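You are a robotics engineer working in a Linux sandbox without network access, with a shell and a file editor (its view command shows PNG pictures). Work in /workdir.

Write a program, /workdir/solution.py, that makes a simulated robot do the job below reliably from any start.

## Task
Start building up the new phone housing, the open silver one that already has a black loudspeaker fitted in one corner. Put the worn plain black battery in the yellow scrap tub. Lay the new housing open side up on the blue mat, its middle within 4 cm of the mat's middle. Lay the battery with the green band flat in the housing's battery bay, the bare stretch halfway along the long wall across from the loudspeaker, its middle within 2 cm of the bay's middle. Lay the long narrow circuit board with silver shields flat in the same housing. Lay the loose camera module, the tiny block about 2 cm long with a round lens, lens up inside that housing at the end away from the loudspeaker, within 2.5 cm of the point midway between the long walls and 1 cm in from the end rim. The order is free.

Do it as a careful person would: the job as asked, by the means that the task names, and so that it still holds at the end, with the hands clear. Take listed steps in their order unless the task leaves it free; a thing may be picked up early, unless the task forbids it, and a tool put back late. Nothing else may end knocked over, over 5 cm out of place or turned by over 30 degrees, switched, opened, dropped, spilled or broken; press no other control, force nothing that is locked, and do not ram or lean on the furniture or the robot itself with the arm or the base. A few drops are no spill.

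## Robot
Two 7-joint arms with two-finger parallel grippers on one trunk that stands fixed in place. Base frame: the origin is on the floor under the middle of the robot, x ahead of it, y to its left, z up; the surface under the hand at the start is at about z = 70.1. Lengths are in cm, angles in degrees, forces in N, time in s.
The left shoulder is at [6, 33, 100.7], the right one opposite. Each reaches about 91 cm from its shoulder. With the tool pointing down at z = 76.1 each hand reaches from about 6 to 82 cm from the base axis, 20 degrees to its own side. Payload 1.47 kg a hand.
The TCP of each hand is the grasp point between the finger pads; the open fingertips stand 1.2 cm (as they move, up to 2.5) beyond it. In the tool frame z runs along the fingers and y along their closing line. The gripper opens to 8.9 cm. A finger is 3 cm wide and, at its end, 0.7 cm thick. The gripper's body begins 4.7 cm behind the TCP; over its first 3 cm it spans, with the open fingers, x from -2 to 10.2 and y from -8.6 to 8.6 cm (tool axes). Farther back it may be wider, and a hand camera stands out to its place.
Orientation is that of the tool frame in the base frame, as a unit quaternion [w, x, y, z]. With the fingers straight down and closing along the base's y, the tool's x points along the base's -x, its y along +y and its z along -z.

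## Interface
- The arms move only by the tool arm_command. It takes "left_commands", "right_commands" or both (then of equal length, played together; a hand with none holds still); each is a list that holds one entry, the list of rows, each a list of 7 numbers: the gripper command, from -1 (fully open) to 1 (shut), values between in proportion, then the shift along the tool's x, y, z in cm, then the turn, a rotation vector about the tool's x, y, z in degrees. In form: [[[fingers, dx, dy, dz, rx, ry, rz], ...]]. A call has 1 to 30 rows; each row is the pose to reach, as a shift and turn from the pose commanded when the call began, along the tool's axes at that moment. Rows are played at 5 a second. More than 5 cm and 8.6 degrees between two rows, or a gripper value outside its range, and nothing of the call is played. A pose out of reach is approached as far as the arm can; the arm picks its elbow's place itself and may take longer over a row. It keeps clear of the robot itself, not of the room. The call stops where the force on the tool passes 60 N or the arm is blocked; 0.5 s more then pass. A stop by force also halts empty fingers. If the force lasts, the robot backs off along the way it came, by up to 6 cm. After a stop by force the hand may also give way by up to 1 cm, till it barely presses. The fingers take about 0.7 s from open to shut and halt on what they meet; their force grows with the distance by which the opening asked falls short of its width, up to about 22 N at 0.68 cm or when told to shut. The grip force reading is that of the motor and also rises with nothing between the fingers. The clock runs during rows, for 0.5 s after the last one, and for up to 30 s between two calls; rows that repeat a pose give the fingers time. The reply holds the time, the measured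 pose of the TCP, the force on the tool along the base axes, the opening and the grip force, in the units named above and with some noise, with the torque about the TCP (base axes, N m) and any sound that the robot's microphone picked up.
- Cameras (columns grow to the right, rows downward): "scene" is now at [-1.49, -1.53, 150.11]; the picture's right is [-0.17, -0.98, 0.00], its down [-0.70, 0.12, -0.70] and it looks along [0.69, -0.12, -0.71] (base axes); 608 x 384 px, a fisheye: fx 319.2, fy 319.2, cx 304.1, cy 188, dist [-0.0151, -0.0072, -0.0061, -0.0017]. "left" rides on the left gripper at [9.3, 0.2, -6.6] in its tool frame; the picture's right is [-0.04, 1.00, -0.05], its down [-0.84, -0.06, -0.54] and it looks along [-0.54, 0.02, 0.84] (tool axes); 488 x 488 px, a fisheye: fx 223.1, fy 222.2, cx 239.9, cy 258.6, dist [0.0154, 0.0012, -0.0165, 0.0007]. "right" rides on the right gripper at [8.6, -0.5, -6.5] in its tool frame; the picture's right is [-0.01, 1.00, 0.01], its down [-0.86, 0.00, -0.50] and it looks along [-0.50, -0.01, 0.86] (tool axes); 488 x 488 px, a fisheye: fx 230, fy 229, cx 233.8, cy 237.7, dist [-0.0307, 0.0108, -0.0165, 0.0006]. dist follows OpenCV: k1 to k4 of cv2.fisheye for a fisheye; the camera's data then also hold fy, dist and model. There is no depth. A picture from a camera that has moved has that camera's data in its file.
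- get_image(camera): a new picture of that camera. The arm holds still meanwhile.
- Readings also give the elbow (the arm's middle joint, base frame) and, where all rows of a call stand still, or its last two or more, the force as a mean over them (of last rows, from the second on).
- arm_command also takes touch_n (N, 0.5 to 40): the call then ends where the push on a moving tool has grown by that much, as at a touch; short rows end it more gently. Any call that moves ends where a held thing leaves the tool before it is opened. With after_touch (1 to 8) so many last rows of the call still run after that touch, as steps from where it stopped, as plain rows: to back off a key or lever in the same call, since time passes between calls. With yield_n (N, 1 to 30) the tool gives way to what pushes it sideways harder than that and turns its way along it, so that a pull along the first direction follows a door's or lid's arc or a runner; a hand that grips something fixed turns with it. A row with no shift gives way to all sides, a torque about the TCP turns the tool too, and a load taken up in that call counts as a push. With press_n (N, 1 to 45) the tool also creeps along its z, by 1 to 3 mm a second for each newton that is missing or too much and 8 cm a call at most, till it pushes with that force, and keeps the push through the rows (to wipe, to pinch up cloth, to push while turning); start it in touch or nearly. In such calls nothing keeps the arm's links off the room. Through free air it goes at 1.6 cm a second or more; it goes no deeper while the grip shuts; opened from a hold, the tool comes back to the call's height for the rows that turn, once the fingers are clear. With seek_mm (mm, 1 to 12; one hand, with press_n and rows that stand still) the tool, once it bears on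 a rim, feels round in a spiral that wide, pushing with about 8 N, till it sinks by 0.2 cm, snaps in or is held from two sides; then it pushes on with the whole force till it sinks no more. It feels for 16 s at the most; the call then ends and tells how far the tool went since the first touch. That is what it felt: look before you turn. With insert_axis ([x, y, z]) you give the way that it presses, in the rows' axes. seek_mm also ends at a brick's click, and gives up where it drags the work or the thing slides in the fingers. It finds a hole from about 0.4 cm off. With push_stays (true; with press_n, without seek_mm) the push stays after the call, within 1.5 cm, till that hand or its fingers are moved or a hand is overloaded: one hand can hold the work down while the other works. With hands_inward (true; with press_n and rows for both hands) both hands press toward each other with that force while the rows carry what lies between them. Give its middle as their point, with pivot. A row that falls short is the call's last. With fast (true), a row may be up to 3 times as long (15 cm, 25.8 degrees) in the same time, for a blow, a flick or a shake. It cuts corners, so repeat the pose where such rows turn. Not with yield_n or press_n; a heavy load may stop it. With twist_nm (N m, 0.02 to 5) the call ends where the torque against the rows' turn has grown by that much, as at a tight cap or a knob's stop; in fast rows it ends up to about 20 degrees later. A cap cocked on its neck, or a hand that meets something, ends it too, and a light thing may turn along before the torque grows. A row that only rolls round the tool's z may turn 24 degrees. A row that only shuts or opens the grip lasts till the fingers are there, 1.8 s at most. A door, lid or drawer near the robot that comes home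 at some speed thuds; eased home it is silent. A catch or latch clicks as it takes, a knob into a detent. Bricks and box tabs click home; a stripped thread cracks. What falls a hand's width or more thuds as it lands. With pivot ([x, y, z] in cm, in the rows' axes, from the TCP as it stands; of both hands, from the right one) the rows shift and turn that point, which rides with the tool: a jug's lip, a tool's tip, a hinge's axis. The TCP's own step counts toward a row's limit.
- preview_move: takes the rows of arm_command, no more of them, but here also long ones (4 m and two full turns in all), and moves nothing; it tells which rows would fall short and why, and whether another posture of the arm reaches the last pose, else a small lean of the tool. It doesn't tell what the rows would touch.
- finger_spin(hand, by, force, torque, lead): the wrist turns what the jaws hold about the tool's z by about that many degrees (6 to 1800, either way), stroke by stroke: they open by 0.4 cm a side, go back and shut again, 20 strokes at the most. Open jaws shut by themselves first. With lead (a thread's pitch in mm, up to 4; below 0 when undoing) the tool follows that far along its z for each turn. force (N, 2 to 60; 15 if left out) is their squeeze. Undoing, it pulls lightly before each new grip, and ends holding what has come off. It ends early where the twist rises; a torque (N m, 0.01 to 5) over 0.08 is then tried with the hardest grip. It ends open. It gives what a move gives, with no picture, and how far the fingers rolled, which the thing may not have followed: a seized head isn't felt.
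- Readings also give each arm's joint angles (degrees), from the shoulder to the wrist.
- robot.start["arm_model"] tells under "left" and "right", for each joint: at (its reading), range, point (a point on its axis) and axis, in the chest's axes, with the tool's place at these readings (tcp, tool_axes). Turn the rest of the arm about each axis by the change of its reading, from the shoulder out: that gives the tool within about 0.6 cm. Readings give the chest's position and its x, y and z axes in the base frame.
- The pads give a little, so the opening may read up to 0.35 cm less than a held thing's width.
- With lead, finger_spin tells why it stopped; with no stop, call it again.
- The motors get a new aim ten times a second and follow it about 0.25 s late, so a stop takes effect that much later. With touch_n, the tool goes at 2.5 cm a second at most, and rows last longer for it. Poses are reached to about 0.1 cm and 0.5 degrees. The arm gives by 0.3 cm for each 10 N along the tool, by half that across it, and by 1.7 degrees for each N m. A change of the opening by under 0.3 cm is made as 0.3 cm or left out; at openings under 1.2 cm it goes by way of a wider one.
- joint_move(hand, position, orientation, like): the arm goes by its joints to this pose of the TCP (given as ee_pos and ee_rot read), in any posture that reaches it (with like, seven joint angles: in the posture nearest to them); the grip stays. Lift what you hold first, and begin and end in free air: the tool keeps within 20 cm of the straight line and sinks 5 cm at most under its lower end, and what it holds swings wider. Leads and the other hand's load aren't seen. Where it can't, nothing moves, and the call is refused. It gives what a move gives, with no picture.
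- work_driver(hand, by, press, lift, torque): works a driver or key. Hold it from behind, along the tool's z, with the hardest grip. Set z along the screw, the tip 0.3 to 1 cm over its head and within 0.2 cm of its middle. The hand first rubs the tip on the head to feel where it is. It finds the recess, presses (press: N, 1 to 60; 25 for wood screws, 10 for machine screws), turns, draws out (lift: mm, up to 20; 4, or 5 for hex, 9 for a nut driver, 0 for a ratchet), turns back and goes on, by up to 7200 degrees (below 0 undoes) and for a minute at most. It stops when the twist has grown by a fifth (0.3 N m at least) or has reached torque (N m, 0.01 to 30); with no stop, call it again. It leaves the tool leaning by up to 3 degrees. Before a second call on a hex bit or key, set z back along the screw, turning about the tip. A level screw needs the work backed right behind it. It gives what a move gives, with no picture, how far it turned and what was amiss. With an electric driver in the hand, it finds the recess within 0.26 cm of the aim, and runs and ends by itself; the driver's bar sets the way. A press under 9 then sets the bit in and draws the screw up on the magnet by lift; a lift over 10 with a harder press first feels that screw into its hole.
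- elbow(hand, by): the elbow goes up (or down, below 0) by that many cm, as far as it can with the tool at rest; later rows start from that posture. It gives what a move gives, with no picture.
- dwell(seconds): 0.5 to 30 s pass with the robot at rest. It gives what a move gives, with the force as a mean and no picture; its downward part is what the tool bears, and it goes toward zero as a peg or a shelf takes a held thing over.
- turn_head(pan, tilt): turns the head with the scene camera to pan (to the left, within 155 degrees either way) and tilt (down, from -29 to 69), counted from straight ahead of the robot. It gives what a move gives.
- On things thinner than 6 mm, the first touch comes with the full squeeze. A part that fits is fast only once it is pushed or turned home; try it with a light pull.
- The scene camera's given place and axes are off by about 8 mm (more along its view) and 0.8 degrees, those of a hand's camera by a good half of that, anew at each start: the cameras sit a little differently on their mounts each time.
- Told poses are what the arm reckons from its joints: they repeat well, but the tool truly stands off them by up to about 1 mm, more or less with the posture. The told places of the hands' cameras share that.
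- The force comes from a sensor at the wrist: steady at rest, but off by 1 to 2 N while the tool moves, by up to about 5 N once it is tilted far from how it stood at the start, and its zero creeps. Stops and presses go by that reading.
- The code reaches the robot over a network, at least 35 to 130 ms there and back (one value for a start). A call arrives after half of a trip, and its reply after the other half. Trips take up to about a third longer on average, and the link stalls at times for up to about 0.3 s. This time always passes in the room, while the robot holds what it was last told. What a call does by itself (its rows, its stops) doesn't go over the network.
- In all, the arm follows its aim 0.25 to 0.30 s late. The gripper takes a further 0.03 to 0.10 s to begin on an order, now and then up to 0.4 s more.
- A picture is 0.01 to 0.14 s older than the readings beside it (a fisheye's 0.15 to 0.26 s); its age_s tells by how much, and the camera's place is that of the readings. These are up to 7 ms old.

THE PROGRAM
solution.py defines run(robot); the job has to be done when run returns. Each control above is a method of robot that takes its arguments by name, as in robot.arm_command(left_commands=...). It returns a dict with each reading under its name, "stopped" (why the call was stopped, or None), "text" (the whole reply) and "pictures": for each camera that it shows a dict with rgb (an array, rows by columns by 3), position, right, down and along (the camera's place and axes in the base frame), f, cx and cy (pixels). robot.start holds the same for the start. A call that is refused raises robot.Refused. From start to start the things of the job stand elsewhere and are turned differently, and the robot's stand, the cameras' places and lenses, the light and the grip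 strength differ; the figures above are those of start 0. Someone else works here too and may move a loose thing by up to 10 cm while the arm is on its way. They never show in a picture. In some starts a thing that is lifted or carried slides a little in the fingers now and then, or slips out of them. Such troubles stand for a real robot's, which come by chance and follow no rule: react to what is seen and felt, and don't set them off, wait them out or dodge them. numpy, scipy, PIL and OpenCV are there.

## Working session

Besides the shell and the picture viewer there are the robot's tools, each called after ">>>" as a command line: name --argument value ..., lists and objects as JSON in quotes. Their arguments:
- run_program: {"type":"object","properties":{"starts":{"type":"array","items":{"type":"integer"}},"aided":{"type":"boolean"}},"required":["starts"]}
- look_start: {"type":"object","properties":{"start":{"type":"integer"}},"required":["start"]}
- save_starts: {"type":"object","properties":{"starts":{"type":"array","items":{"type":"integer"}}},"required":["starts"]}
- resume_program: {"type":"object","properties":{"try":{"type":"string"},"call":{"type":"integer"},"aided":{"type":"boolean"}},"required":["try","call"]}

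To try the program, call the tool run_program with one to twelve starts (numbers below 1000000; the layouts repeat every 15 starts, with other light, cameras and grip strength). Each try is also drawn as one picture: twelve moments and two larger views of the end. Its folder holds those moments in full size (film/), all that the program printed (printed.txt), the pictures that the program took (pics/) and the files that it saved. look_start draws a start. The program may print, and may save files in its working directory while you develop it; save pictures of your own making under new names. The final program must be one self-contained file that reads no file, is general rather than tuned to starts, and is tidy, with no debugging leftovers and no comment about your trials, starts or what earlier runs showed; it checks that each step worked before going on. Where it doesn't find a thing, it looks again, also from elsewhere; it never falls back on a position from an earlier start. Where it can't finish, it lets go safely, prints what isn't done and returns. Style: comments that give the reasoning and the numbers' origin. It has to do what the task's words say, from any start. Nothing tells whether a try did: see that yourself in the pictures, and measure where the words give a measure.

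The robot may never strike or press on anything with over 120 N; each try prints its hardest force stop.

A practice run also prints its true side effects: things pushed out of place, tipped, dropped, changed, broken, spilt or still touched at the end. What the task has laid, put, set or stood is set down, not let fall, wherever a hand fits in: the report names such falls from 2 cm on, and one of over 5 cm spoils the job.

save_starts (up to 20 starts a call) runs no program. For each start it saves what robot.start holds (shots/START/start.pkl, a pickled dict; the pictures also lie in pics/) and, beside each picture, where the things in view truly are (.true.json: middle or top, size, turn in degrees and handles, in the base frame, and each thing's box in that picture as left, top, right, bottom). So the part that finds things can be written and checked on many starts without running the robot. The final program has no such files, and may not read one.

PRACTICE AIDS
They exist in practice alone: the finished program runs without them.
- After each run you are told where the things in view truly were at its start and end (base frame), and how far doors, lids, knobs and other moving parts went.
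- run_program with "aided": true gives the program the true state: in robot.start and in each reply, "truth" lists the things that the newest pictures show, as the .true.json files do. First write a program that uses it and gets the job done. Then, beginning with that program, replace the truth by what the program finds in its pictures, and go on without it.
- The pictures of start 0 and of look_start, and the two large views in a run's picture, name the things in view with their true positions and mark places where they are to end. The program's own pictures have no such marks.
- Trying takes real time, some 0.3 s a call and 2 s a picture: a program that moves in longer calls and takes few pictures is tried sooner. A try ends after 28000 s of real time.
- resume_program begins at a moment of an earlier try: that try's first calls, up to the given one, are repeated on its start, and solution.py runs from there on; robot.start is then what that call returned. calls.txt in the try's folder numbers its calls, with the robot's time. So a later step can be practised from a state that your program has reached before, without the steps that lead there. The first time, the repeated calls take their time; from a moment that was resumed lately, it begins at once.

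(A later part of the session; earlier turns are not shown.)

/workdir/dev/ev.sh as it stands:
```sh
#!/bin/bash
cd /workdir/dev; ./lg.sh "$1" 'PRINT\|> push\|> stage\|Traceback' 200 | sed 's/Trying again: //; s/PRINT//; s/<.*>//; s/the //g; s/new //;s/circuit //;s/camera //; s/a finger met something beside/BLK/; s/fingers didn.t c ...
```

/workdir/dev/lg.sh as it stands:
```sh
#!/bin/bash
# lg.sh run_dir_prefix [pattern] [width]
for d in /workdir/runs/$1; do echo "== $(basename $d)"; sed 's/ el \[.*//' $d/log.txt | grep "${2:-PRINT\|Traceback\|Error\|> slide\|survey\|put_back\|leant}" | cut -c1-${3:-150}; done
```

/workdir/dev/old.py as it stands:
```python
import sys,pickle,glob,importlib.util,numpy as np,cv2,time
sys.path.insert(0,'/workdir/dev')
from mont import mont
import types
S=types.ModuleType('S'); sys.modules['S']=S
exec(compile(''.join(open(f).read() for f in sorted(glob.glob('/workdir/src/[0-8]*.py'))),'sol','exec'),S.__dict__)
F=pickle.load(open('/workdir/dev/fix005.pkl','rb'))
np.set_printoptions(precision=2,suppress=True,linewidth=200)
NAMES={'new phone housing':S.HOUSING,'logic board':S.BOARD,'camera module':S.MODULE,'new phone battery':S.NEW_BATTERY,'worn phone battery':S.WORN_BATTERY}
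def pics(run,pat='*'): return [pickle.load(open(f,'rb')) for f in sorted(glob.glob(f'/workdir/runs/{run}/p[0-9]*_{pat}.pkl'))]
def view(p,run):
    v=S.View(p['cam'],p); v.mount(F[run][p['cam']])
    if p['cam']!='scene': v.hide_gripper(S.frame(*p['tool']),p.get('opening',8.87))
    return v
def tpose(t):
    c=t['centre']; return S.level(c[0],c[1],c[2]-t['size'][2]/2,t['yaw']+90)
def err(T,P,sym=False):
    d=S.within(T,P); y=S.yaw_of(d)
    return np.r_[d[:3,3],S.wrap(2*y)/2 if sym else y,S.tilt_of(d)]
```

>>> run_program --starts '[152,161,162,163,164,165]' --aided true

```text
start 152: the program ran to its end; ended at 413 s after 305 calls; force stops 0; side effects: none; picture: runs/024_start152/film.png
truly, at the start (base frame, cm): worn phone battery middle [50.1, -0.8, 71.0], turned -90.0 degrees; scrap tub top [65.7, -21.5, 71.0], turned 113.0 degrees; new phone housing middle [43.1, 28.5, 74.1], turned -77.0 degrees; blue silicone mat middle [47.6, 11.3, 70.9], turned -94.0 degrees; new phone battery middle [72.3, 5.2, 70.8], turned -99.0 degrees; new housing battery bay top [42.2, 29.6, 73.8], turned -77.0 degrees; logic board middle [70.8, 13.0, 70.7], turned -113.0 degrees; camera module middle [60.1, 18.9, 71.1], turned -75.0 degrees; new housing bracket seat top [49.6, 30.4, 73.9], turned -77.0 degrees; brass screwdriver with a blue ring middle [44.5, -6.9, 71.6], turned -80.0 degrees; blue ringed driver swivel cap middle [38.4, -8.0, 71.6], turned to 0.0 degrees (shut 0.0, open 360.0); tweezer leg middle [36.6, -9.4, 71.4], turned to -0.0 degrees (shut 0.0, open 3.0); curved tweezers middle [37.5, -9.5, 71.1], turned -27.0 degrees; cable bracket middle [58.5, -2.3, 71.0], turned -81.0 degrees; tool case lid middle [44.4, 28.0, 73.5],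 turned to -0.0 degrees (shut 0.0, open 178.0); new charging board middle [36.1, 27.9, 74.0], turned -77.0 degrees
truly, at the end (base frame, cm): worn phone battery middle [65.7, -21.7, 71.2], turned -68.0 degrees; scrap tub top [65.7, -21.5, 71.0], turned 113.0 degrees; new phone housing middle [47.4, 11.3, 71.2], turned -168.0 degrees; blue silicone mat middle [47.6, 11.3, 70.9], turned -94.0 degrees; new phone battery middle [48.3, 12.5, 71.1], turned -168.0 degrees; new housing battery bay top [48.6, 12.1, 71.0], turned -168.0 degrees; logic board middle [46.4, 8.7, 71.2], turned -169.0 degrees; camera module middle [48.3, 6.5, 71.2], turned -78.0 degrees; new housing bracket seat top [49.2, 4.7, 71.0], turned -168.0 degrees; tool case lid middle [44.5, 27.8, 73.5], turned to -0.0 degrees (shut 0.0, open 178.0); ribbed driver swivel cap middle [40.7, 27.9, 71.7], turned to 0.0 degrees (shut 0.0, open 360.0); teal driver swivel cap middle [40.5, 26.5, 71.7], turned to -0.0 degrees (shut 0.0, open 360.0); faceted driver swivel cap middle [39.5, 24.9, 71.6], turned to 0.0 degrees (shut 0.0, open 360.0); ribbed silver screwdriver middle [46.5, 30.3, 71.8], turned -67.0 degrees; clear tool case middle [44.4, 27.9, 72.0], turned -78.0 degrees; teal screwdriver middle [46.3, 28.9, 71.7], turned -68.0 degrees
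truly, parts that move: blue ringed driver swivel cap turns from 0 (shut) to 360 (open) degrees: 0 at the start, 0 to 0 on the way, 0 at the end; tweezer leg turns from 0 (shut) to 3 (open) degrees: -0 at the start, -0 to -0 on the way, -0 at the end; tool case lid turns from 0 (shut) to 178 (open) degrees: -0 at the start, -0 to -0 on the way, -0 at the end; faceted driver swivel cap turns from 0 (shut) to 360 (open) degrees: 0 at the start, 0 to 0 on the way, 0 at the end; black ringed driver swivel cap turns from 0 (shut) to 360 (open) degrees: -0 at the start, -0 to -0 on the way, -0 at the end; clear drawer slides from -42 (shut) to 130 (open) mm: 0 at the start, 0 to 0 on the way, 0 at the end; teal driver swivel cap turns from 0 (shut) to 360 (open) degrees: -0 at the start, -0 to -0 on the way, -0 at the end; ribbed driver swivel cap turns from 0 (shut) to 360 (open) degrees: 0 at the start, 0 to 0 on the way, 0 at the end
Done: all five parts were seen in their places.

start 161: the program ran to its end; ended at 483 s after 350 calls; force stops 0; side effects: none; picture: runs/024_start161/film.png
truly, at the start (base frame, cm): worn phone battery middle [52.0, -0.1, 71.0], turned -80.0 degrees; scrap tub top [64.0, -25.3, 71.0], turned 12.0 degrees; new phone housing middle [40.7, 26.8, 74.0], turned -77.0 degrees; blue silicone mat middle [48.0, 11.5, 70.8], turned -86.0 degrees; new phone battery middle [74.9, 4.1, 70.8], turned -61.0 degrees; new housing battery bay top [39.8, 27.9, 73.8], turned -77.0 degrees; logic board middle [73.6, -4.2, 70.7], turned 139.0 degrees; new housing bracket seat top [47.2, 28.7, 73.8], turned -77.0 degrees; brass screwdriver with a blue ring middle [47.5, -7.0, 71.5], turned -72.0 degrees; tweezer leg middle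 [39.9, -10.6, 71.4], turned to -0.0 degrees (shut 0.0, open 3.0); curved tweezers middle [40.8, -10.6, 71.1], turned -19.0 degrees; tool case lid middle [41.9, 26.3, 73.5], turned to -0.0 degrees (shut 0.0, open 178.0); cable bracket middle [60.7, -0.6, 71.0], turned -73.0 degrees; new charging board middle [33.6, 26.2, 74.0], turned -77.0 degrees; black ringed driver swivel cap middle [35.2, 8.3, 71.6], turned to -0.0 degrees (shut 0.0, open 360.0); cracked loudspeaker middle [36.0, 23.3, 73.9], turned -77.0 degrees
truly, at the end (base frame, cm): worn phone battery middle [63.9, -25.5, 71.2], turned -169.0 degrees; scrap tub top [64.0, -25.3, 71.0], turned 12.0 degrees; new phone housing middle [47.8, 11.3, 71.2], turned -161.0 degrees; blue silicone mat middle [48.1, 11.5, 70.8], turned -86.0 degrees; new phone battery middle [48.5, 12.6, 71.1], turned -161.0 degrees; new housing battery bay top [48.8, 12.3, 70.9], turned -161.0 degrees; logic board middle [47.0, 8.8, 71.2], turned -160.0 degrees; camera module middle [49.3, 6.6, 71.2], turned 109.0 degrees; new housing bracket seat top [50.4, 5.0, 70.9], turned -161.0 degrees; tool case lid middle [42.0, 26.2, 73.5], turned to -0.0 degrees (shut 0.0, open 178.0); ribbed driver swivel cap middle [38.3, 26.2, 71.7], turned to 0.0 degrees (shut 0.0, open 360.0); teal driver swivel cap middle [38.1, 24.9, 71.7], turned to -0.0 degrees (shut 0.0, open 360.0); ribbed silver screwdriver middle [44.1, 28.7, 71.7], turned -67.0 degrees; faceted driver swivel cap middle [37.1, 23.3, 71.6], turned to 0.0 degrees (shut 0.0, open 360.0); teal screwdriver middle [43.9, 27.2, 71.7], turned -68.0 degrees; clear tool case middle [42.0, 26.3, 71.9], turned -78.0 degrees
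truly, parts that move: tweezer leg turns from 0 (shut) to 3 (open) degrees: -0 at the start, -0 to -0 on the way, -0 at the end; tool case lid turns from 0 (shut) to 178 (open) degrees: -0 at the start, -0 to -0 on the way, -0 at the end; black ringed driver swivel cap turns from 0 (shut) to 360 (open) degrees: -0 at the start, -0 to -0 on the way, -0 at the end; faceted driver swivel cap turns from 0 (shut) to 360 (open) degrees: 0 at the start, 0 to 0 on the way, 0 at the end; blue ringed driver swivel cap turns from 0 (shut) to 360 (open) degrees: 0 at the start, 0 to 0 on the way, -0 at the end; clear drawer slides from -42 (shut) to 130 (open) mm: 0 at the start, 0 to 0 on the way, 0 at the end; teal driver swivel cap turns from 0 (shut) to 360 (open) degrees: -0 at the start, -0 to -0 on the way, -0 at the end; ribbed driver swivel cap turns from 0 (shut) to 360 (open) degrees: 0 at the start, 0 to 0 on the way, 0 at the end
Done: all five parts were seen in their places.

start 162: the program ran to its end; ended at 1855 s after 1329 calls; force stops 0; side effects: none; picture: runs/024_start162/film.png
truly, at the start (base frame, cm): worn phone battery middle [54.1, -9.3, 71.6], turned 104.0 degrees; scrap tub top [58.8, -33.9, 71.6], turned 80.0 degrees; new phone housing middle [48.1, 19.6, 74.6], turned -88.0 degrees; blue silicone mat middle [52.3, 3.2, 71.5], turned -97.0 degrees; new phone battery middle [66.0, -26.4, 71.4], turned -94.0 degrees; new housing battery bay top [47.5, 20.9, 74.4], turned -88.0 degrees; logic board middle [82.3, 2.5, 71.3], turned 97.0 degrees; new housing bracket seat top [54.9, 20.3, 74.4], turned -88.0 degrees; cracked loudspeaker middle [42.9, 17.1, 74.5], turned -88.0 degrees; new charging board middle [41.1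, 20.4, 74.6], turned -88.0 degrees; tool case lid middle [49.2, 18.9, 74.1], turned to -0.0 degrees (shut 0.0, open 178.0); faceted silver screwdriver middle [50.0, 17.7, 72.3], turned -83.0 degrees; clear tool case middle [49.2, 19.0, 72.5], turned -89.0 degrees; small red and white brush middle [52.7, 15.1, 72.1], turned 91.0 degrees; brass screwdriver with a black ring middle [41.8, 8.1, 72.0], turned -27.0 degrees; bamboo probe stick middle [52.6, 15.9, 71.9], turned 92.0 degrees
truly, at the end (base frame, cm): worn phone battery middle [58.6, -34.1, 71.8], turned 80.0 degrees; scrap tub top [58.8, -33.9, 71.7], turned 80.0 degrees; new phone housing middle [54.1, 3.1, 71.9], turned 174.0 degrees; blue silicone mat middle [52.5, 3.2, 71.5], turned -97.0 degrees; new phone battery middle [55.3, 4.1, 71.8], turned -6.0 degrees; new housing battery bay top [55.5, 3.6, 71.7], turned 174.0 degrees; logic board middle [59.6, 1.7, 71.6], turned 174.0 degrees; camera module middle [53.6, -2.0, 71.9], turned 84.0 degrees; new housing bracket seat top [53.8, -3.7, 71.6], turned 174.0 degrees; ribbed driver swivel cap middle [45.7, 19.5, 72.3], turned to 0.0 degrees (shut 0.0, open 360.0); tweezer leg middle [40.4, -17.0, 72.0], turned to -0.0 degrees (shut 0.0, open 3.0); curved tweezers middle [41.3, -17.2, 71.7], turned -33.0 degrees; tool case lid middle [49.4, 18.7, 74.1], turned to -0.0 degrees (shut 0.0, open 178.0); teal driver swivel cap middle [45.2, 18.2, 72.3], turned to -0.0 degrees (shut 0.0, open 360.0); faceted driver swivel cap middle [44.0, 16.8, 72.2], turned to 0.0 degrees (shut 0.0, open 360.0); pale green cable tie middle [49.2, 30.7, 68.5], turned 131.0 degrees
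truly, parts that move: tool case lid turns from 0 (shut) to 178 (open) degrees: -0 at the start, -0 to -0 on the way, -0 at the end; tweezer leg turns from 0 (shut) to 3 (open) degrees: -0 at the start, -0 to -0 on the way, -0 at the end; black ringed driver swivel cap turns from 0 (shut) to 360 (open) degrees: -0 at the start, -15 to -0 on the way, -15 at the end; blue ringed driver swivel cap turns from 0 (shut) to 360 (open) degrees: 0 at the start, 0 to 0.1 on the way, 0.1 at the end; clear drawer slides from -42 (shut) to 130 (open) mm: 0 at the start, 0 to 0 on the way, 0 at the end; faceted driver swivel cap turns from 0 (shut) to 360 (open) degrees: 0 at the start, 0 to 0 on the way, 0 at the end; teal driver swivel cap turns from 0 (shut) to 360 (open) degrees: -0 at the start, -0 to -0 on the way, -0 at the end; ribbed driver swivel cap turns from 0 (shut) to 360 (open) degrees: 0 at the start, 0 to 0 on the way, 0 at the end
Not done: laying the circuit board in the housing (the circuit board wouldn't come to lie right)

start 163: the program ran to its end; ended at 468 s after 331 calls; force stops 0; side effects: none; picture: runs/024_start163/film.png
truly, at the start (base frame, cm): worn phone battery middle [50.8, -4.7, 70.4], turned -108.0 degrees; scrap tub top [59.9, -41.2, 70.3], turned 81.0 degrees; new phone housing middle [45.1, 23.6, 73.4], turned -88.0 degrees; blue silicone mat middle [49.4, 7.2, 70.2], turned -97.0 degrees; new phone battery middle [61.5, -24.0, 70.1], turned -84.0 degrees; new housing battery bay top [44.5, 24.9, 73.2], turned -88.0 degrees; logic board middle [74.3, 6.9, 70.1], turned 109.0 degrees; camera module middle [62.3, 14.3, 70.5], turned 98.0 degrees; new housing bracket seat top [51.9, 24.2, 73.2], turned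 -88.0 degrees; tool case lid middle [46.3, 22.9, 72.9], turned to -0.0 degrees (shut 0.0, open 178.0); cracked loudspeaker middle [39.9, 21.1, 73.3], turned -88.0 degrees; new charging board middle [38.1, 24.4, 73.3], turned -88.0 degrees; faceted silver screwdriver middle [47.1, 21.7, 71.0], turned -83.0 degrees; clear tool case middle [46.3, 23.0, 71.3], turned -89.0 degrees; small red and white brush middle [49.8, 19.1, 70.8], turned 91.0 degrees; bamboo probe stick middle [49.6, 19.8, 70.7], turned 92.0 degrees
truly, at the end (base frame, cm): worn phone battery middle [59.9, -41.0, 70.5], turned -100.0 degrees; scrap tub top [59.9, -41.2, 70.3], turned 81.0 degrees; new phone housing middle [49.1, 7.1, 70.6], turned -172.0 degrees; blue silicone mat middle [49.4, 7.2, 70.2], turned -97.0 degrees; new phone battery middle [50.1, 8.4, 70.5], turned 8.0 degrees; new housing battery bay top [50.4, 7.9, 70.3], turned -172.0 degrees; logic board middle [47.9, 4.8, 70.6], turned -172.0 degrees; camera module middle [49.7, 2.2, 70.6], turned 99.0 degrees; new housing bracket seat top [50.5, 0.5, 70.3], turned -172.0 degrees; ribbed driver swivel cap middle [42.6, 23.7, 71.1], turned to 0.0 degrees (shut 0.0, open 360.0); tool case lid middle [46.3, 22.9, 72.9], turned to -0.0 degrees (shut 0.0, open 178.0); teal driver swivel cap middle [42.1, 22.4, 71.0], turned to -0.0 degrees (shut 0.0, open 360.0); faceted driver swivel cap middle [40.9, 21.0, 71.0], turned to 0.0 degrees (shut 0.0, open 360.0); ribbed silver screwdriver middle [48.7, 24.9, 71.1], turned -79.0 degrees; clear tool case middle [46.3, 23.0, 71.3], turned -89.0 degrees; teal screwdriver middle [48.3, 23.5, 71.1], turned -79.0 degrees
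truly, parts that move: tool case lid turns from 0 (shut) to 178 (open) degrees: -0 at the start, -0 to -0 on the way, -0 at the end; tweezer leg turns from 0 (shut) to 3 (open) degrees: -0 at the start, -0 to -0 on the way, -0 at the end; blue ringed driver swivel cap turns from 0 (shut) to 360 (open) degrees: 0 at the start, 0 to 0 on the way, 0 at the end; clear drawer slides from -42 (shut) to 130 (open) mm: 0 at the start, 0 to 0 on the way, 0 at the end; black ringed driver swivel cap turns from 0 (shut) to 360 (open) degrees: -0 at the start, -0 to -0 on the way, -0 at the end; extractor rotor turns from 0 (shut) to 360 (open) degrees: -0 at the start, -0 to -0 on the way, -0 at the end; teal driver swivel cap turns from 0 (shut) to 360 (open) degrees: -0 at the start, -0 to -0 on the way, -0 at the end; faceted driver swivel cap turns from 0 (shut) to 360 (open) degrees: 0 at the start, 0 to 0 on the way, 0 at the end
Done: all five parts were seen in their places.

start 164: the program ran to its end; ended at 441 s after 310 calls; force stops 0; side effects: none; picture: runs/024_start164/film.png
truly, at the start (base frame, cm): worn phone battery middle [50.7, -5.8, 70.7], turned 96.0 degrees; scrap tub top [63.4, -30.4, 70.7], turned -179.0 degrees; new phone housing middle [42.3, 22.6, 73.7], turned -84.0 degrees; blue silicone mat middle [47.8, 6.5, 70.5], turned -93.0 degrees; new phone battery middle [70.9, -12.8, 70.4], turned -78.0 degrees; new housing battery bay top [41.6, 23.8, 73.5], turned -84.0 degrees; logic board middle [67.4, -2.4, 70.4], turned -176.0 degrees; camera module middle [60.6, 14.2, 70.8], turned -41.0 degrees; new housing bracket seat top [49.1, 23.7, 73.5], turned -84.0 degrees; brass screwdriver with a blue ring middle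 [44.9, -11.8, 71.2], turned -79.0 degrees; blue ringed driver swivel cap middle [38.9, -13.0, 71.2], turned to 0.0 degrees (shut 0.0, open 360.0); cable bracket middle [58.8, -7.0, 70.6], turned -80.0 degrees; tweezer leg middle [37.0, -14.4, 71.1], turned to -0.0 degrees (shut 0.0, open 3.0); curved tweezers middle [37.9, -14.5, 70.8], turned -26.0 degrees; vibration motor middle [59.8, 2.1, 70.7], turned -82.0 degrees; tool case lid middle [43.5, 22.0, 73.2], turned to -0.0 degrees (shut 0.0, open 178.0)
truly, at the end (base frame, cm): worn phone battery middle [63.3, -30.5, 70.8], turned -180.0 degrees; scrap tub top [63.4, -30.4, 70.7], turned -179.0 degrees; new phone housing middle [47.4, 6.2, 70.9], turned -168.0 degrees; blue silicone mat middle [47.8, 6.5, 70.5], turned -93.0 degrees; new phone battery middle [48.3, 7.4, 70.8], turned 12.0 degrees; new housing battery bay top [48.6, 7.1, 70.6], turned -168.0 degrees; logic board middle [46.5, 3.8, 70.9], turned -168.0 degrees; camera module middle [48.5, 1.3, 70.9], turned -78.0 degrees; new housing bracket seat top [49.3, -0.3, 70.6], turned -168.0 degrees; tool case lid middle [43.6, 21.9, 73.2], turned to -0.0 degrees (shut 0.0, open 178.0); ribbed driver swivel cap middle [39.9, 22.4, 71.4], turned to -0.0 degrees (shut 0.0, open 360.0); teal driver swivel cap middle [39.5, 21.0, 71.3], turned to -0.0 degrees (shut 0.0, open 360.0); ribbed silver screwdriver middle [45.9, 24.1, 71.4], turned -74.0 degrees; faceted driver swivel cap middle [38.3, 19.5, 71.3], turned to -0.0 degrees (shut 0.0, open 360.0); pale green cable tie middle [42.6, 33.7, 67.5], turned 135.0 degrees; teal screwdriver middle [45.5, 22.7, 71.3], turned -75.0 degrees
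truly, parts that move: blue ringed driver swivel cap turns from 0 (shut) to 360 (open) degrees: 0 at the start, 0 to 0 on the way, 0 at the end; tweezer leg turns from 0 (shut) to 3 (open) degrees: -0 at the start, -0 to -0 on the way, -0 at the end; tool case lid turns from 0 (shut) to 178 (open) degrees: -0 at the start, -0 to -0 on the way, -0 at the end; faceted driver swivel cap turns from 0 (shut) to 360 (open) degrees: 0 at the start, 0 to 0 on the way, -0 at the end; black ringed driver swivel cap turns from 0 (shut) to 360 (open) degrees: -0 at the start, -0 to -0 on the way, -0 at the end; clear drawer slides from -42 (shut) to 130 (open) mm: 0 at the start, 0 to 0 on the way, 0 at the end; teal driver swivel cap turns from 0 (shut) to 360 (open) degrees: -0 at the start, -0 to -0 on the way, -0 at the end; ribbed driver swivel cap turns from 0 (shut) to 360 (open) degrees: -0 at the start, -0 to -0 on the way, -0 at the end
Done: all five parts were seen in their places.

start 165: the program ran to its end; ended at 673 s after 499 calls; force stops 0; side effects: none; picture: runs/024_start165/film.png
truly, at the start (base frame, cm): worn phone battery middle [57.0, 2.6, 70.5], turned 107.0 degrees; scrap tub top [87.9, -29.3, 70.5], turned -76.0 degrees; new phone housing middle [46.5, 32.6, 73.5], turned -80.0 degrees; blue silicone mat middle [53.7, 14.6, 70.3], turned -87.0 degrees; new phone battery middle [83.0, -17.5, 70.2], turned -79.0 degrees; new housing battery bay top [45.6, 33.7, 73.3], turned -80.0 degrees; logic board middle [79.4, 20.0, 70.2], turned 125.0 degrees; new housing bracket seat top [53.1, 34.2, 73.3], turned -80.0 degrees; cracked loudspeaker middle [41.7, 29.3, 73.4], turned -80.0 degrees; new charging board middle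 [39.4, 32.3, 73.5], turned -80.0 degrees; tool case lid middle [47.7, 32.0, 73.0], turned to -0.0 degrees (shut 0.0, open 178.0); faceted driver swivel cap middle [42.6, 29.3, 71.1], turned to 0.0 degrees (shut 0.0, open 360.0); faceted silver screwdriver middle [48.7, 31.0, 71.1], turned -75.0 degrees; clear tool case middle [47.7, 32.1, 71.4], turned -81.0 degrees; small red and white brush middle [51.7, 28.8, 70.9], turned 99.0 degrees; bamboo probe stick middle [51.5, 29.5, 70.8], turned 101.0 degrees
truly, at the end (base frame, cm): worn phone battery middle [87.9, -29.3, 70.7], turned 104.0 degrees; scrap tub top [87.9, -29.3, 70.5], turned -76.0 degrees; new phone housing middle [53.5, 14.6, 70.7], turned -162.0 degrees; blue silicone mat middle [53.7, 14.6, 70.3], turned -87.0 degrees; new phone battery middle [54.3, 16.0, 70.6], turned 18.0 degrees; new housing battery bay top [54.5, 15.6, 70.4], turned -162.0 degrees; logic board middle [52.7, 12.0, 70.7], turned -162.0 degrees; camera module middle [55.1, 9.8, 70.7], turned 107.0 degrees; new housing bracket seat top [55.9, 8.2, 70.4], turned -162.0 degrees; tool case lid middle [47.7, 32.0, 73.0], turned to -0.0 degrees (shut 0.0, open 178.0); ribbed driver swivel cap middle [44.0, 32.2, 71.2], turned to -0.0 degrees (shut 0.0, open 360.0); teal driver swivel cap middle [43.7, 30.9, 71.1], turned to -0.0 degrees (shut 0.0, open 360.0); clear tool case middle [47.7, 32.1, 71.4], turned -81.0 degrees; ribbed silver screwdriver middle [49.9, 34.4, 71.2], turned -70.0 degrees; faceted silver screwdriver middle [48.7, 30.9, 71.1], turned -75.0 degrees; teal screwdriver middle [49.6, 32.9, 71.2], turned -71.0 degrees
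truly, parts that move: tool case lid turns from 0 (shut) to 178 (open) degrees: -0 at the start, -0 to -0 on the way, -0 at the end; faceted driver swivel cap turns from 0 (shut) to 360 (open) degrees: 0 at the start, 0 to 0 on the way, -0 at the end; tweezer leg turns from 0 (shut) to 3 (open) degrees: -0 at the start, -0 to -0 on the way, -0 at the end; black ringed driver swivel cap turns from 0 (shut) to 360 (open) degrees: -0 at the start, -0 to -0 on the way, -0 at the end; blue ringed driver swivel cap turns from 0 (shut) to 360 (open) degrees: 0 at the start, 0 to 0 on the way, -0 at the end; clear drawer slides from -42 (shut) to 130 (open) mm: 0 at the start, 0 to 0 on the way, 0 at the end; extractor rotor turns from 0 (shut) to 360 (open) degrees: -0 at the start, -0 to -0 on the way, -0 at the end; extractor power key slides from 0 (shut) to 2 (open) mm: -0 at the start, -0 to -0 on the way, -0 at the end
Done: all five parts were seen in their places.
```

```bash
cd /workdir/dev && ./ev.sh '024*' 1200; python3 tr.py 024_start162 150 1400 | cut -c1-260 | head -70
```

```text
024_start152: 102 worn bat SLIP;146 hou SLIP;305 DONE;
024_start161: 86 worn bat GONE;350 DONE;
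024_start162: 95 worn bat SLIP;223 board SLIP;267 MISS board;309 MISS board;338 sl board 90 2.00;379 sl board 0 2.00;434 hou has moved;468 sl board 180 2.00;486 sl board 0 2.00;523 sl board -90 2.00;543 sl board 90 2.00;581 sl board 0 2.00;633 MISS board;716 sl board 90 2.00;765 BLK board;803 BLK board;841 BLK board;870 sl board 180 2.00;917 sl board 0 2.00;957 sl board 180 2.00;994 sl board -90 2.00;1037 board doesn't budge;1067 sl board 90 2.00;1108 sl board 0 2.00;1147 sl board 0 2.00;1196 MISS board;1233 bat SLIP;1329 Not done: laying board in hou (circuit board wouldn't come to lie right);
024_start163: 169 module GONE;331 DONE;
024_start164: 310 DONE;
024_start165: 79 worn bat GONE;255 MISS board;295 MISS board;335 MISS board;363 sl board 90 2.00;499 DONE;


162 module F <-4.33 14.15 0.12 y-99.0> <-4.37 14.15 0.05 y-100.0> 0 modu G(-0.46)  f0.06 f-0.03 f0.21 
198 module T <4.97 -0.12 0.16 y-90.1> <4.94 -0.09 0.15 y-89.0> 0 
207 board F <4.63 29.68 -0.24 y-91.5 t4.5> <4.59 29.75 -0.30 y-91.0> 0 boar G(0.3) [' t0.5>', ' t35.0>'] f0.07 f0.02 ! stopped in row 14 (left hand): the hel o0.88  board slipped out of fi|! right hand out of reach, approached as 
253 module T <4.93 -0.04 0.18 y-90.1> <4.94 -0.09 0.15 y-89.0> 0 
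253 board F <1.92 6.77 0.21 y10.2> <1.87 6.81 0.10 y11.0> 2 boar G(0.3)  ! left hand out of reach, approached as  f0.02 f0.49 o2.52  fingers didn't close on|
296 module T <4.93 0.02 0.18 y-90.1> <4.94 -0.09 0.15 y-90.0> 0 
296 board F <1.92 6.86 0.24 y9.4> <1.98 6.89 0.10 y9.0> 2 boar G(1.7)  f-0.08 f-0.01 o2.52  fingers didn't close on|
338 module T <4.93 0.04 0.18 y-90.3> <4.94 -0.09 0.15 y-90.0> 0 
338 board F <2.01 6.38 0.19 y7.8 t6.4> <2.11 6.37 0.20 y8.0> 6 push boar  90 2.00 f-0.04 f0.11 f0.44 f0.04 f0.41 f0.04 f0.34 f0.08 
379 module T <4.93 0.02 0.18 y-90.7> <5.00 0.05 0.15 y-89.0> 0 
379 board F <2.24 5.67 0.21 y-0.1> <2.24 5.78 0.10 y-0.0> 3 push boar  0 2.00 f0.09 f-0.04 f0.08 f-0.04 f-0.01 ! left hand out of reach, approached as  
415 module T <4.89 0.04 0.16 y-90.2> <5.00 0.05 0.15 y-89.0> 0 
415 board F <2.18 5.78 0.20 y0.0> <2.24 5.78 0.10 y-0.0> 3 boar G(-3)  f-0.03 f-0.12 f0.01 o1.96  housing has moved|f-0.10 
468 module T <4.94 0.05 0.18 y-90.5> <5.00 0.05 0.15 y-90.0> 0 
468 board F <2.11 5.66 0.28 y0.1> <2.13 5.70 0.10 y-0.0> 3 push boar  180 2.00 f0.05 f-0.05 f0.02 f0.05 f-0.04 ! left hand out of reach, approached as  
486 module T <4.91 0.05 0.17 y-90.1> <4.92 0.08 0.15 y-89.0> 0 
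486 board F <4.01 5.74 0.06 y-2.0> <3.99 5.80 0.10 y-1.0> 3 push boar  0 2.00 ! right hand out of reach, approached as f0.02 f-0.03 f-0.00 f-0.01 f0.02 
523 module T <4.90 0.05 0.21 y-90.3> <5.00 0.05 0.15 y-89.0> 0 
523 board F <2.02 5.96 0.23 y-0.2 t8.6> <2.07 5.91 0.20 y1.0> 3 push boar  -90 2.00 f0.24 f-0.00 f0.35 f0.03 f0.55 f-0.04 f0.51 f-0.08 
543 module T <4.94 0.19 0.19 y-89.5> <5.00 0.05 0.15 y-90.0> 0 
543 board F <1.96 5.66 -0.04 y0.3 t8.6> <2.01 5.62 -0.00 y-0.0> 0 push boar  90 2.00 f-0.06 f-0.06 f0.00 f0.11 f0.09 f0.32 f0.04 
581 module T <4.97 0.21 0.16 y-90.1> <5.02 0.14 0.15 y-89.0> 0 
581 board F <2.03 5.62 0.06 y0.0> <2.01 5.62 -0.00 y-0.0> 0 push boar  0 2.00 f0.03 f-0.00 f-0.07 f0.06 f-0.06 ! left hand out of reach, approached as  
620 module T <5.02 0.19 0.11 y-90.1> <5.00 0.13 0.15 y-89.0> 0 
620 board F <0.08 5.84 0.00 y0.6> <-0.01 5.69 -0.00 y1.0> 0 boar G(0.3)  f-0.02 f0.09 o2.60  fingers didn't close on|
662 module F <4.75 0.21 0.19 y-49.5> <4.81 0.15 0.15 y-49.0> 0 modu G(-0.46)  f0.01 f0.13 f0.28 
696 module T <4.95 -0.07 0.24 y-91.2> <5.00 0.03 0.15 y-89.0> 0 ! right hand out of reach, approached as 
716 module T <4.91 -0.04 0.19 y-90.5> <5.00 0.03 0.15 y-89.0> 0 
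716 board F <-0.26 6.05 0.13 y-0.5> <-0.19 6.11 -0.00 y0.0> 0 push boar  90 2.00 f0.01 f-0.02 f0.06 f0.02 f0.40 f0.13 f0.39 f0.15 
757 module T <4.91 -0.03 0.21 y-90.9> <5.00 -0.07 0.15 y-89.0> 0 
757 board F <-0.24 6.10 0.10 y-0.6> <-0.19 6.11 -0.00 y0.0> 0 boar G(0.3)  f-0.05 f0.62 o2.60  a finger met something |
794 module T <4.91 -0.04 0.22 y-90.3> <5.00 -0.07 0.15 y-89.0> 0 
794 board F <-0.25 6.14 0.14 y-0.6> <-0.19 6.11 -0.00 y0.0> 0 boar G(-3)  ! left hand out of reach, approached as  f-0.05 f0.59 o2.60  a finger met something |
832 module T <4.92 -0.03 0.18 y-90.6> <4.90 -0.07 0.15 y-89.0> 0 
832 board F <-0.25 6.10 0.16 y-0.6> <-0.29 6.11 -0.00 y0.0> 0 boar G(1.7)  ! left hand out of reach, approached as  f-0.02 f0.59 o2.56  a finger met something |
870 module T <4.92 -0.02 0.16 y-90.4> <4.90 0.03 0.15 y-89.0> 0 
870 board F <-0.27 6.08 0.14 y-0.5> <-0.29 6.11 -0.00 y0.0> 0 push boar  180 2.00 f0.03 f-0.00 f0.03 f0.10 f-0.04 ! left hand out of reach, approached as  
917 module T <4.87 -0.04 0.17 y-89.9> <4.91 -0.04 0.15 y-90.0> 0 
917 board F <1.83 6.18 0.10 y-1.6> <1.94 6.18 -0.00 y-2.0> 0 push boar  0 2.00 f0.41 f0.08 f0.47 f0.03 f0.46 f0.10 f0.15 f0.17 
957 module T <4.89 0.01 0.17 y-90.3> <4.90 -0.14 0.15 y-90.0> 0 
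957 board F <2.28 6.14 0.16 y-1.8> <2.33 6.05 -0.00 y-2.0> 0 push boar  180 2.00 f0.00 f0.05 f-0.06 f0.04 f-0.04 ! right hand out of reach, approached as 
994 module T <4.91 0.06 0.17 y-90.1> <4.90 0.03 0.15 y-89.0> 0 
994 board F <2.29 6.40 0.16 y-0.8> <2.23 6.43 -0.00 y0.0> 0 push boar  -90 2.00 f0.38 f0.02 f0.41 f-0.10 f0.63 f0.00 f0.45 f0.04 ! right hand out of reach, approached as 
1037 module T <4.90 0.04 0.22 y-90.0> <4.90 0.03 0.15 y-89.0> 0 
1037 board F <2.29 6.12 0.15 y-0.8> <2.22 6.13 -0.00 y0.0> 0 o8.88  board doesn't budge|! left hand out of reach, approached as  
1067 module T <4.90 0.05 0.22 y-90.4> <4.90 0.03 0.15 y-89.0> 0 
1067 board F <2.29 6.11 0.10 y-0.7> <2.22 6.13 -0.00 y0.0> 0 push boar  90 2.00 ! left hand out of reach, approached as  f0.01 f0.02 f0.37 f-0.01 f0.43 f0.02 f0.15 f0.15 
1108 module T <4.90 0.05 0.19 y-90.5> <4.91 0.04 0.15 y-90.0> 0 
1108 board F <2.20 5.61 0.07 y0.1> <2.20 5.69 -0.00 y-0.0> 0 push boar  0 2.00 ! left hand out of reach, approached as  f0.01 f-0.04 f0.02 f0.03 f-0.00 
1147 module T <4.99 0.06 0.16 y-91.2> <4.91 0.13 0.15 y-89.0> 0 
1147 board F <1.29 5.84 0.11 y0.6> <1.20 5.76 -0.00 y1.0> 0 push boar  0 2.00 f0.07 f-0.01 f0.00 f0.01 f0.03 
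1182 module T <4.93 0.05 0.21 y-90.5> <4.91 0.13 0.15 y-89.0> 0 
1182 board F <1.24 5.78 0.06 y0.3> <1.20 5.76 -0.00 y1.0> 0 boar G(0.3)  f0.04 f0.05 o2.56  fingers didn't close on|
1216 battery F <28.07 15.07 -0.39 y92.4> <28.09 14.92 -0.30 y92.0> 0 batt G(0)  f0.05 f0.27 ! stopped in row 8 (right hand): the hel o3.44  battery slipped out of |
1263 module T <5.15 0.03 0.19 y-90.1> <5.12 0.04 0.05 y-90.0> 1 
1273 battery F <16.76 11.92 0.06 y125.7> <16.75 11.92 0.20 y126.0> 0 batt G(0)  f-0.09 f0.17 f0.01 f0.07 
1308 module T <5.15 0.02 0.12 y-90.9> <5.12 0.04 0.05 y-90.0> 1 
1308 battery T <-1.07 1.13 -0.07 y-179.8> <-1.12 1.09 0.10 y-180.0> 1 
1318  worn battery -> <58.71 -34.18 71.60 y169.6>  ERR [-0.12  0.06 -0.05] yaw -0.4 truetilt 0 
1328 module T <5.14 0.01 0.21 y-90.6> <5.12 0.04 0.05 y-90.0> 1 
1328 module T <5.14 0.01 0.21 y-90.6> <5.12 0.04 0.05 y-90.0> 1 
1328 battery T <-1.07 1.14 -0.07 y-179.8> <-1.12 1.09 0.10 y-180.0> 1 o8.84  Not done: laying board |
```

```bash
cd /workdir && awk '$1>=253 && $1<=268 || $1>=296 && $1<=310' runs/024_start162/log.txt | grep -v ' fit ' | sed 's/el \[.*//' | cut -c1-150; echo; cd dev; python3 tr.py 024_start165 200 500 | cut -c1-220; awk '$1>=243 && $1<=256' ../runs/024_start165/log.txt | grep -v ' fit ' | sed 's/el \[.*//' | cut -c1-150; cat rec.py top.py
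```

```text
253 346.6 = locate  new housing -> <52.27 2.88 71.46 y-81.8 t0.0> (0.3s) ERR [0.03 0.06 0.01] yaw 0.2 truetilt 0
253 346.6 = lies_right  new housing <52.27 2.88 71.46 y-81.8 t0.0> -> True (0.0s) 
253 346.6 = locate  camera module -> <52.93 -2.01 71.64 y-171.8 t0.0> (0.1s) ERR [-0.13  0.03  0.04] yaw -0.8 truetilt 0
253 346.6 = lies_right camera module True local <4.93 -0.04 0.18 y-90.1 t0.0> true <4.94 -0.09 0.15 y-89.0 t0.0> 0
253 346.6 = lies_right circuit board False local <1.92 6.77 0.21 y10.2 t0.0> true <1.87 6.81 0.10 y11.0 t0.0> 2
253 346.6 > pick  circuit board <59.24 1.95 71.67 y-71.6 t0.0> left G(0.3,-0.87,0,1.75) <0.30 -0.87 2.52 y0.0 t0.0>
254 349.7       . arm_c r [ 32.04 -38.03 102.99] o 8.88 F [-0.1 -0.1  0. ] M [ 0.01 -0.01  0.  ] 
255 350.9       . elbow l [ 31.99  37.97 102.98] o 8.88 F [ 0.4 -0.3 -0.1] M [0.05 0.06 0.  ] 
255 350.9    ! left hand out of reach, approached as far as the arm can: row 1
256 354.9       . arm_c l [58.42  1.48 80.37] o 2.56 F [ 0.2 -0.1  0. ] M [0.01 0.02 0.  ] 
257 358.4       . arm_c l [58.52  1.45 76.19] o 2.56 F [ 0.3 -0.3  0. ] M [0.04 0.03 0.  ] 
257 358.4 = feel left <58.51 1.39 76.17 y-71.6 t0.0> -> 0.02 (0.0s) 
260 362.1       . arm_c l [58.51  1.38 74.67] o 2.56 F [ 0.3 -0.5  1. ] M [0.06 0.06 0.01] 
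261 363.3       . arm_c l [58.52  1.39 74.67] o 2.56 F [ 0.5 -0.3  1. ] M [0.03 0.1  0.  ] 
261 363.3 = feel left <58.51 1.39 74.17 y-71.6 t0.0> -> 0.49 (0.0s) 
262 364.1       . arm_c l [58.56  1.4  74.62] o 2.60 F [-0.5  0.6  4. ] M [ 0.09  0.15 -0.01] 
263 364.9       . arm_c l [58.52  1.39 74.66] o 2.56 F [ 1.  -0.3  2.5] M [0.07 0.14 0.  ] 
264 366.1       . arm_c l [58.49  1.35 74.64] o 2.08 F [-0.7 -0.8  2.5] M [0.07 0.13 0.02] 
265 367.1       . arm_c l [58.51  1.35 74.64] o 1.68 F [-0.1 -0.6  2.5] M [0.08 0.11 0.02] 
266 368.1       . arm_c l [58.46  1.33 74.63] o 1.32 F [-0.4 -0.7  2.8] M [0.07 0.14 0.02] 
267 369.3       . arm_c l [58.55  1.41 74.65] o 2.52 F [1.1 0.  2.5] M [ 0.09  0.12 -0.01] 
267 369.3 PRINT Trying again: the fingers didn't close on the circuit board
268 371.5       . arm_c l [58.48  1.35 80.26] o 2.52 F [ 0.2 -0.1 -0.1] M [0.02 0.03 0.  ] 
296 399.5 = locate  new housing -> <52.28 2.95 71.46 y-82.2 t0.0> (0.3s) ERR [0.06 0.07 0.01] yaw -0.2 truetilt 0
296 399.5 = lies_right  new housing <52.28 2.95 71.46 y-82.2 t0.0> -> True (0.0s) 
296 399.5 = locate  camera module -> <52.97 -1.94 71.64 y-172.3 t0.0> (0.1s) ERR [-0.17  0.06  0.04] yaw -0.3 truetilt 0
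296 399.5 = lies_right camera module True local <4.93 0.02 0.18 y-90.1 t0.0> true <4.94 -0.09 0.15 y-90.0 t0.0> 0
296 399.5 = lies_right circuit board False local <1.92 6.86 0.24 y9.4 t0.0> true <1.98 6.89 0.10 y9.0 t0.0> 2
296 399.5 > pick  circuit board <59.34 1.98 71.70 y-72.8 t0.0> left G(1.7,-0.87,0,1.75) <1.70 -0.87 2.52 y0.0 t0.0>
297 402.7       . arm_c r [ 31.82 -38.02 102.82] o 8.88 F [ 0.6 -0.3  0.4] M [0.02 0.07 0.01] 
298 406.7       . arm_c l [58.87  0.12 80.5 ] o 2.60 F [ 0.2 -0.3  0.1] M [ 0.05  0.02 -0.01] 
299 410.4       . arm_c l [59.03  0.07 76.13] o 2.60 F [ 0.4 -0.3  0. ] M [0.05 0.05 0.  ] 
299 410.4 = feel left <59.01 0.10 76.21 y-72.8 t0.0> -> -0.08 (0.0s) 
302 414.6       . arm_c l [59.    0.12 74.21] o 2.60 F [ 0.2 -0.7  0.4] M [0.05 0.04 0.  ] 
303 415.8       . arm_c l [59.03  0.15 74.2 ] o 2.60 F [ 0.  -0.5  0.2] M [ 0.04  0.01 -0.01] 
303 415.8 = feel left <59.01 0.10 74.21 y-72.8 t0.0> -> -0.01 (0.0s) 
304 416.6       . arm_c l [59.1   0.12 74.17] o 2.60 F [-0.5  0.2  2.9] M [0.06 0.02 0.01] 
305 417.4       . arm_c l [59.05  0.11 74.18] o 2.60 F [ 0.7 -0.3  1.9] M [0.02 0.   0.  ] 
306 418.6       . arm_c l [59.09  0.13 74.17] o 2.12 F [1.6 0.6 2.2] M [ 0.02 -0.04  0.02] 
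307 419.8       . arm_c l [58.96  0.11 74.14] o 1.76 F [1.  0.  2.6] M [0.06 0.02 0.  ] 
308 421.1       . arm_c l [59.04  0.11 74.25] o 1.36 F [0.2 0.6 4.5] M [0.1  0.06 0.01] 
309 422.8       . arm_c l [59.    0.13 74.23] o 2.52 F [ 0.4 -0.1  0.4] M [ 0.04  0.08 -0.01] 
309 422.8 PRINT Trying again: the fingers didn't close on the circuit board
310 425.2       . arm_c l [59.02  0.01 80.25] o 2.52 F [ 0.2 -0.2  0. ] M [0.03 0.01 0.  ] 

modu G(-0.46)  f-0.03 f0.23 f0.23 
234 module T <5.02 0.11 0.29 y-91.4> <5.06 0.04 0.05 y-91.0> 0 
243 board F <2.64 26.40 -0.14 y-72.7> <2.87 26.30 -0.30 y-73.0> 0 boar G(0.3) [' t10.0>'] f0.10 f0.34 o2.52  fingers didn't close on|
283 module T <5.03 0.10 0.25 y-90.7> <5.06 0.04 0.05 y-91.0> 0 
283 board F <2.57 26.38 -0.14 y-72.6> <2.87 26.30 -0.30 y-73.0> 0 boar G(-3) [' t20.0>'] f-0.06 f0.32 o2.52  fingers didn't close on|
323 module T <5.02 0.10 0.29 y-91.1> <5.06 0.04 0.05 y-91.0> 0 
323 board F <2.56 26.37 -0.17 y-72.2> <2.77 26.33 -0.30 y-73.0> 0 boar G(1.7) [' t10.0>'] f-0.01 f0.35 o2.52  fingers didn't close on|
363 module T <5.02 0.10 0.29 y-90.8> <5.06 0.04 0.05 y-91.0> 0 
363 board F <2.57 26.37 -0.13 y-71.9> <2.77 26.33 -0.30 y-72.0> 0 push boar  90 2.00 f0.59 f0.03 f0.50 f0.02 f0.48 f0.02 f0.48 f0.10 
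401 module T <5.02 0.10 0.29 y-90.7> <5.06 0.04 0.05 y-91.0> 0 
401 board F <4.40 27.00 -0.14 y-71.8> <4.63 26.88 -0.30 y-72.0> 0 boar G(0.3) [' t15.0>'] f-0.07 f0.08 f-0.06 f-0.05 
433 module T <5.02 0.11 0.29 y-91.3> <5.06 0.04 0.05 y-91.0> 0 
433 board T <2.25 -1.48 0.31 y0.4> <2.23 -1.56 0.20 y0.0> 5 
443 battery F <39.48 18.52 -0.26 y83.5> <39.64 18.14 -0.30 y83.0> 0 batt G(0) [' t20.0>'] f0.03 f0.13 f0.04 f0.07 
477 module T <5.03 0.11 0.26 y-91.5> <5.06 0.04 0.05 y-91.0> 0 
477 module T <5.03 0.11 0.26 y-91.5> <5.06 0.04 0.05 y-91.0> 0 
477 board T <2.25 -1.49 0.29 y0.4> <2.23 -1.56 0.20 y0.0> 5 
477 battery T <-1.03 1.18 0.05 y-179.9> <-1.08 1.19 0.10 y-180.0> 0 
488  worn battery -> <87.85 -29.20 70.41 y14.0>  ERR [ 0.03 -0.11 -0.14] yaw -0.0 truetilt 0 
498 module T <5.02 0.11 0.28 y-91.5> <5.06 0.04 0.05 y-91.0> 0 
498 module T <5.02 0.11 0.28 y-91.5> <5.06 0.04 0.05 y-91.0> 0 
498 board T <2.25 -1.49 0.30 y0.4> <2.23 -1.56 0.20 y0.0> 5 
498 module T <5.02 0.11 0.28 y-91.5> <5.06 0.04 0.05 y-91.0> 0 
498 module T <5.02 0.11 0.28 y-91.5> <5.06 0.04 0.05 y-91.0> 0 
498 board T <2.25 -1.49 0.30 y0.4> <2.23 -1.56 0.20 y0.0> 5 
498 battery T <-1.03 1.18 0.04 y-179.9> <-1.08 1.19 0.10 y-180.0> 0 o8.86  Done: all five parts we|
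243 349.4 = locate  circuit board -> <79.39 19.97 70.04 y-145.3 t0.0> (5.9s) ERR [ 0.02  0.02 -0.01] yaw -0.3 truetilt 0
243 349.4 = lies_right circuit board False local <2.64 26.40 -0.14 y-72.7 t0.0> true <2.87 26.30 -0.30 y-73.0 t0.0> 0
243 349.4 > pick  circuit board <79.39 19.97 70.04 y-145.3 t0.0> left G(0.3,-0.87,0,1.75) <-0.14 -0.87 2.74 y180.0 t10.0>
244 352.0       . arm_c l [78.97 20.77 79.42] o 2.59 F [-0.3 -0.2 -0.3] M [ 0.   -0.03 -0.01] 
245 356.6       . arm_c l [79.09 20.85 74.87] o 2.59 F [-0.1 -0.3 -0.1] M [0.02 0.   0.  ] 
245 356.6 = feel left <79.01 20.76 74.77 y34.7 t10.0> -> 0.10 (0.0s) 
248 360.6       . arm_c l [79.03 20.72 73.1 ] o 2.59 F [ 0.3 -0.3  0.9] M [0.03 0.05 0.  ] 
249 362.0       . arm_c l [79.   20.81 73.11] o 2.59 F [-0.2 -0.5  1. ] M [0.07 0.04 0.  ] 
249 362.0 = feel left <79.01 20.76 72.77 y34.7 t10.0> -> 0.34 (0.0s) 
250 362.8       . arm_c l [79.05 20.79 73.09] o 2.59 F [-0.5 -0.6  3.2] M [0.1  0.05 0.01] 
251 363.6       . arm_c l [78.95 20.79 73.09] o 2.59 F [ 0.2 -0.6  2.1] M [0.08 0.03 0.  ] 
252 364.8       . arm_c l [78.91 20.81 73.08] o 2.06 F [-0.3 -0.2  2.4] M [0.07 0.03 0.  ] 
253 365.8       . arm_c l [78.91 20.81 73.08] o 1.71 F [-0.3 -0.6  2.3] M [0.09 0.   0.  ] 
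254 366.7       . arm_c l [78.91 20.8  73.09] o 1.33 F [-0.2 -0.5  2.4] M [0.06 0.04 0.  ] 
255 367.9       . arm_c l [78.93 20.78 73.06] o 2.52 F [ 0.2 -0.8  3. ] M [0.1  0.05 0.  ] 
255 367.9 PRINT Trying again: the fingers didn't close on the circuit board
256 369.5       . arm_c l [78.97 20.79 79.5 ] o 2.52 F [ 0.3 -0.6 -0.3] M [0.07 0.04 0.  ] 
from old import *
import os
def load(run,n):
    p=pickle.load(open(glob.glob(f'/workdir/runs/{run}/p{n:03d}_*.pkl')[0],'rb')); p['rgb']=cv2.imdecode(p['rgb'],1); return p
import functools
@functools.lru_cache(None)
def cast(run,cam):
    if cam=='scene': return None
    p=pickle.load(open(sorted(glob.glob(f'/workdir/runs/{run}/p[0-9]*_{cam}.pkl'))[0],'rb')); return S.colour_cast(cv2.imdecode(p['rgb'],1).astype(np.float32))
def V(run,n):
    p=load(run,n); v=S.View(p['cam'],p,cast(run,p['cam'])); v.p=p; v.n=n
    if p['cam']!='scene':
        f=f'/workdir/runs/{run}/mounts.pkl'
        if os.path.exists(f): v.mount(pickle.load(open(f,'rb'))[p['cam']])
        v.tool=S.frame(*p['tool']); v.hide_gripper(v.tool,p['opening'])
    return v
if __name__=='__main__':  # rec.py cols scale run:n,n ...
    ims=[];lab=[]
    for a in sys.argv[3:]:
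        r,ns=a.split(':')
        for n in ns.split(','): ims.append(load(r,int(n))['rgb'][:,:,::-1].copy()); lab.append(r+':'+n)
    mont(ims,int(sys.argv[1]),'/workdir/view/a.png',float(sys.argv[2]),lab)
# top.py cols size_cm cell  run:n,n@name ...  -> rectified top views around true pose of a thing
from rec import *
KEY={'h':'new phone housing','b':'logic board','m':'camera module','n':'new phone battery','w':'worn phone battery'}
ims=[];lab=[]
L,W=map(float,sys.argv[2].split('x'))
for a in sys.argv[4:]:
    a,k=a.split('@'); r,ns=a.split(':')
    for n in ns.split(','):
        v=V(r,int(n)); T=tpose(v.p['truth'][KEY[k]])
        ims.append(v.sample(S.apply(T,S.Sheet(L,W,float(sys.argv[3]),0.2).points))[0][::-1,:,::-1].clip(0,255).astype(np.uint8).copy()); lab.append(r+':'+n)
mont(ims,int(sys.argv[1]),'/workdir/view/a.png',1.0,lab)
```

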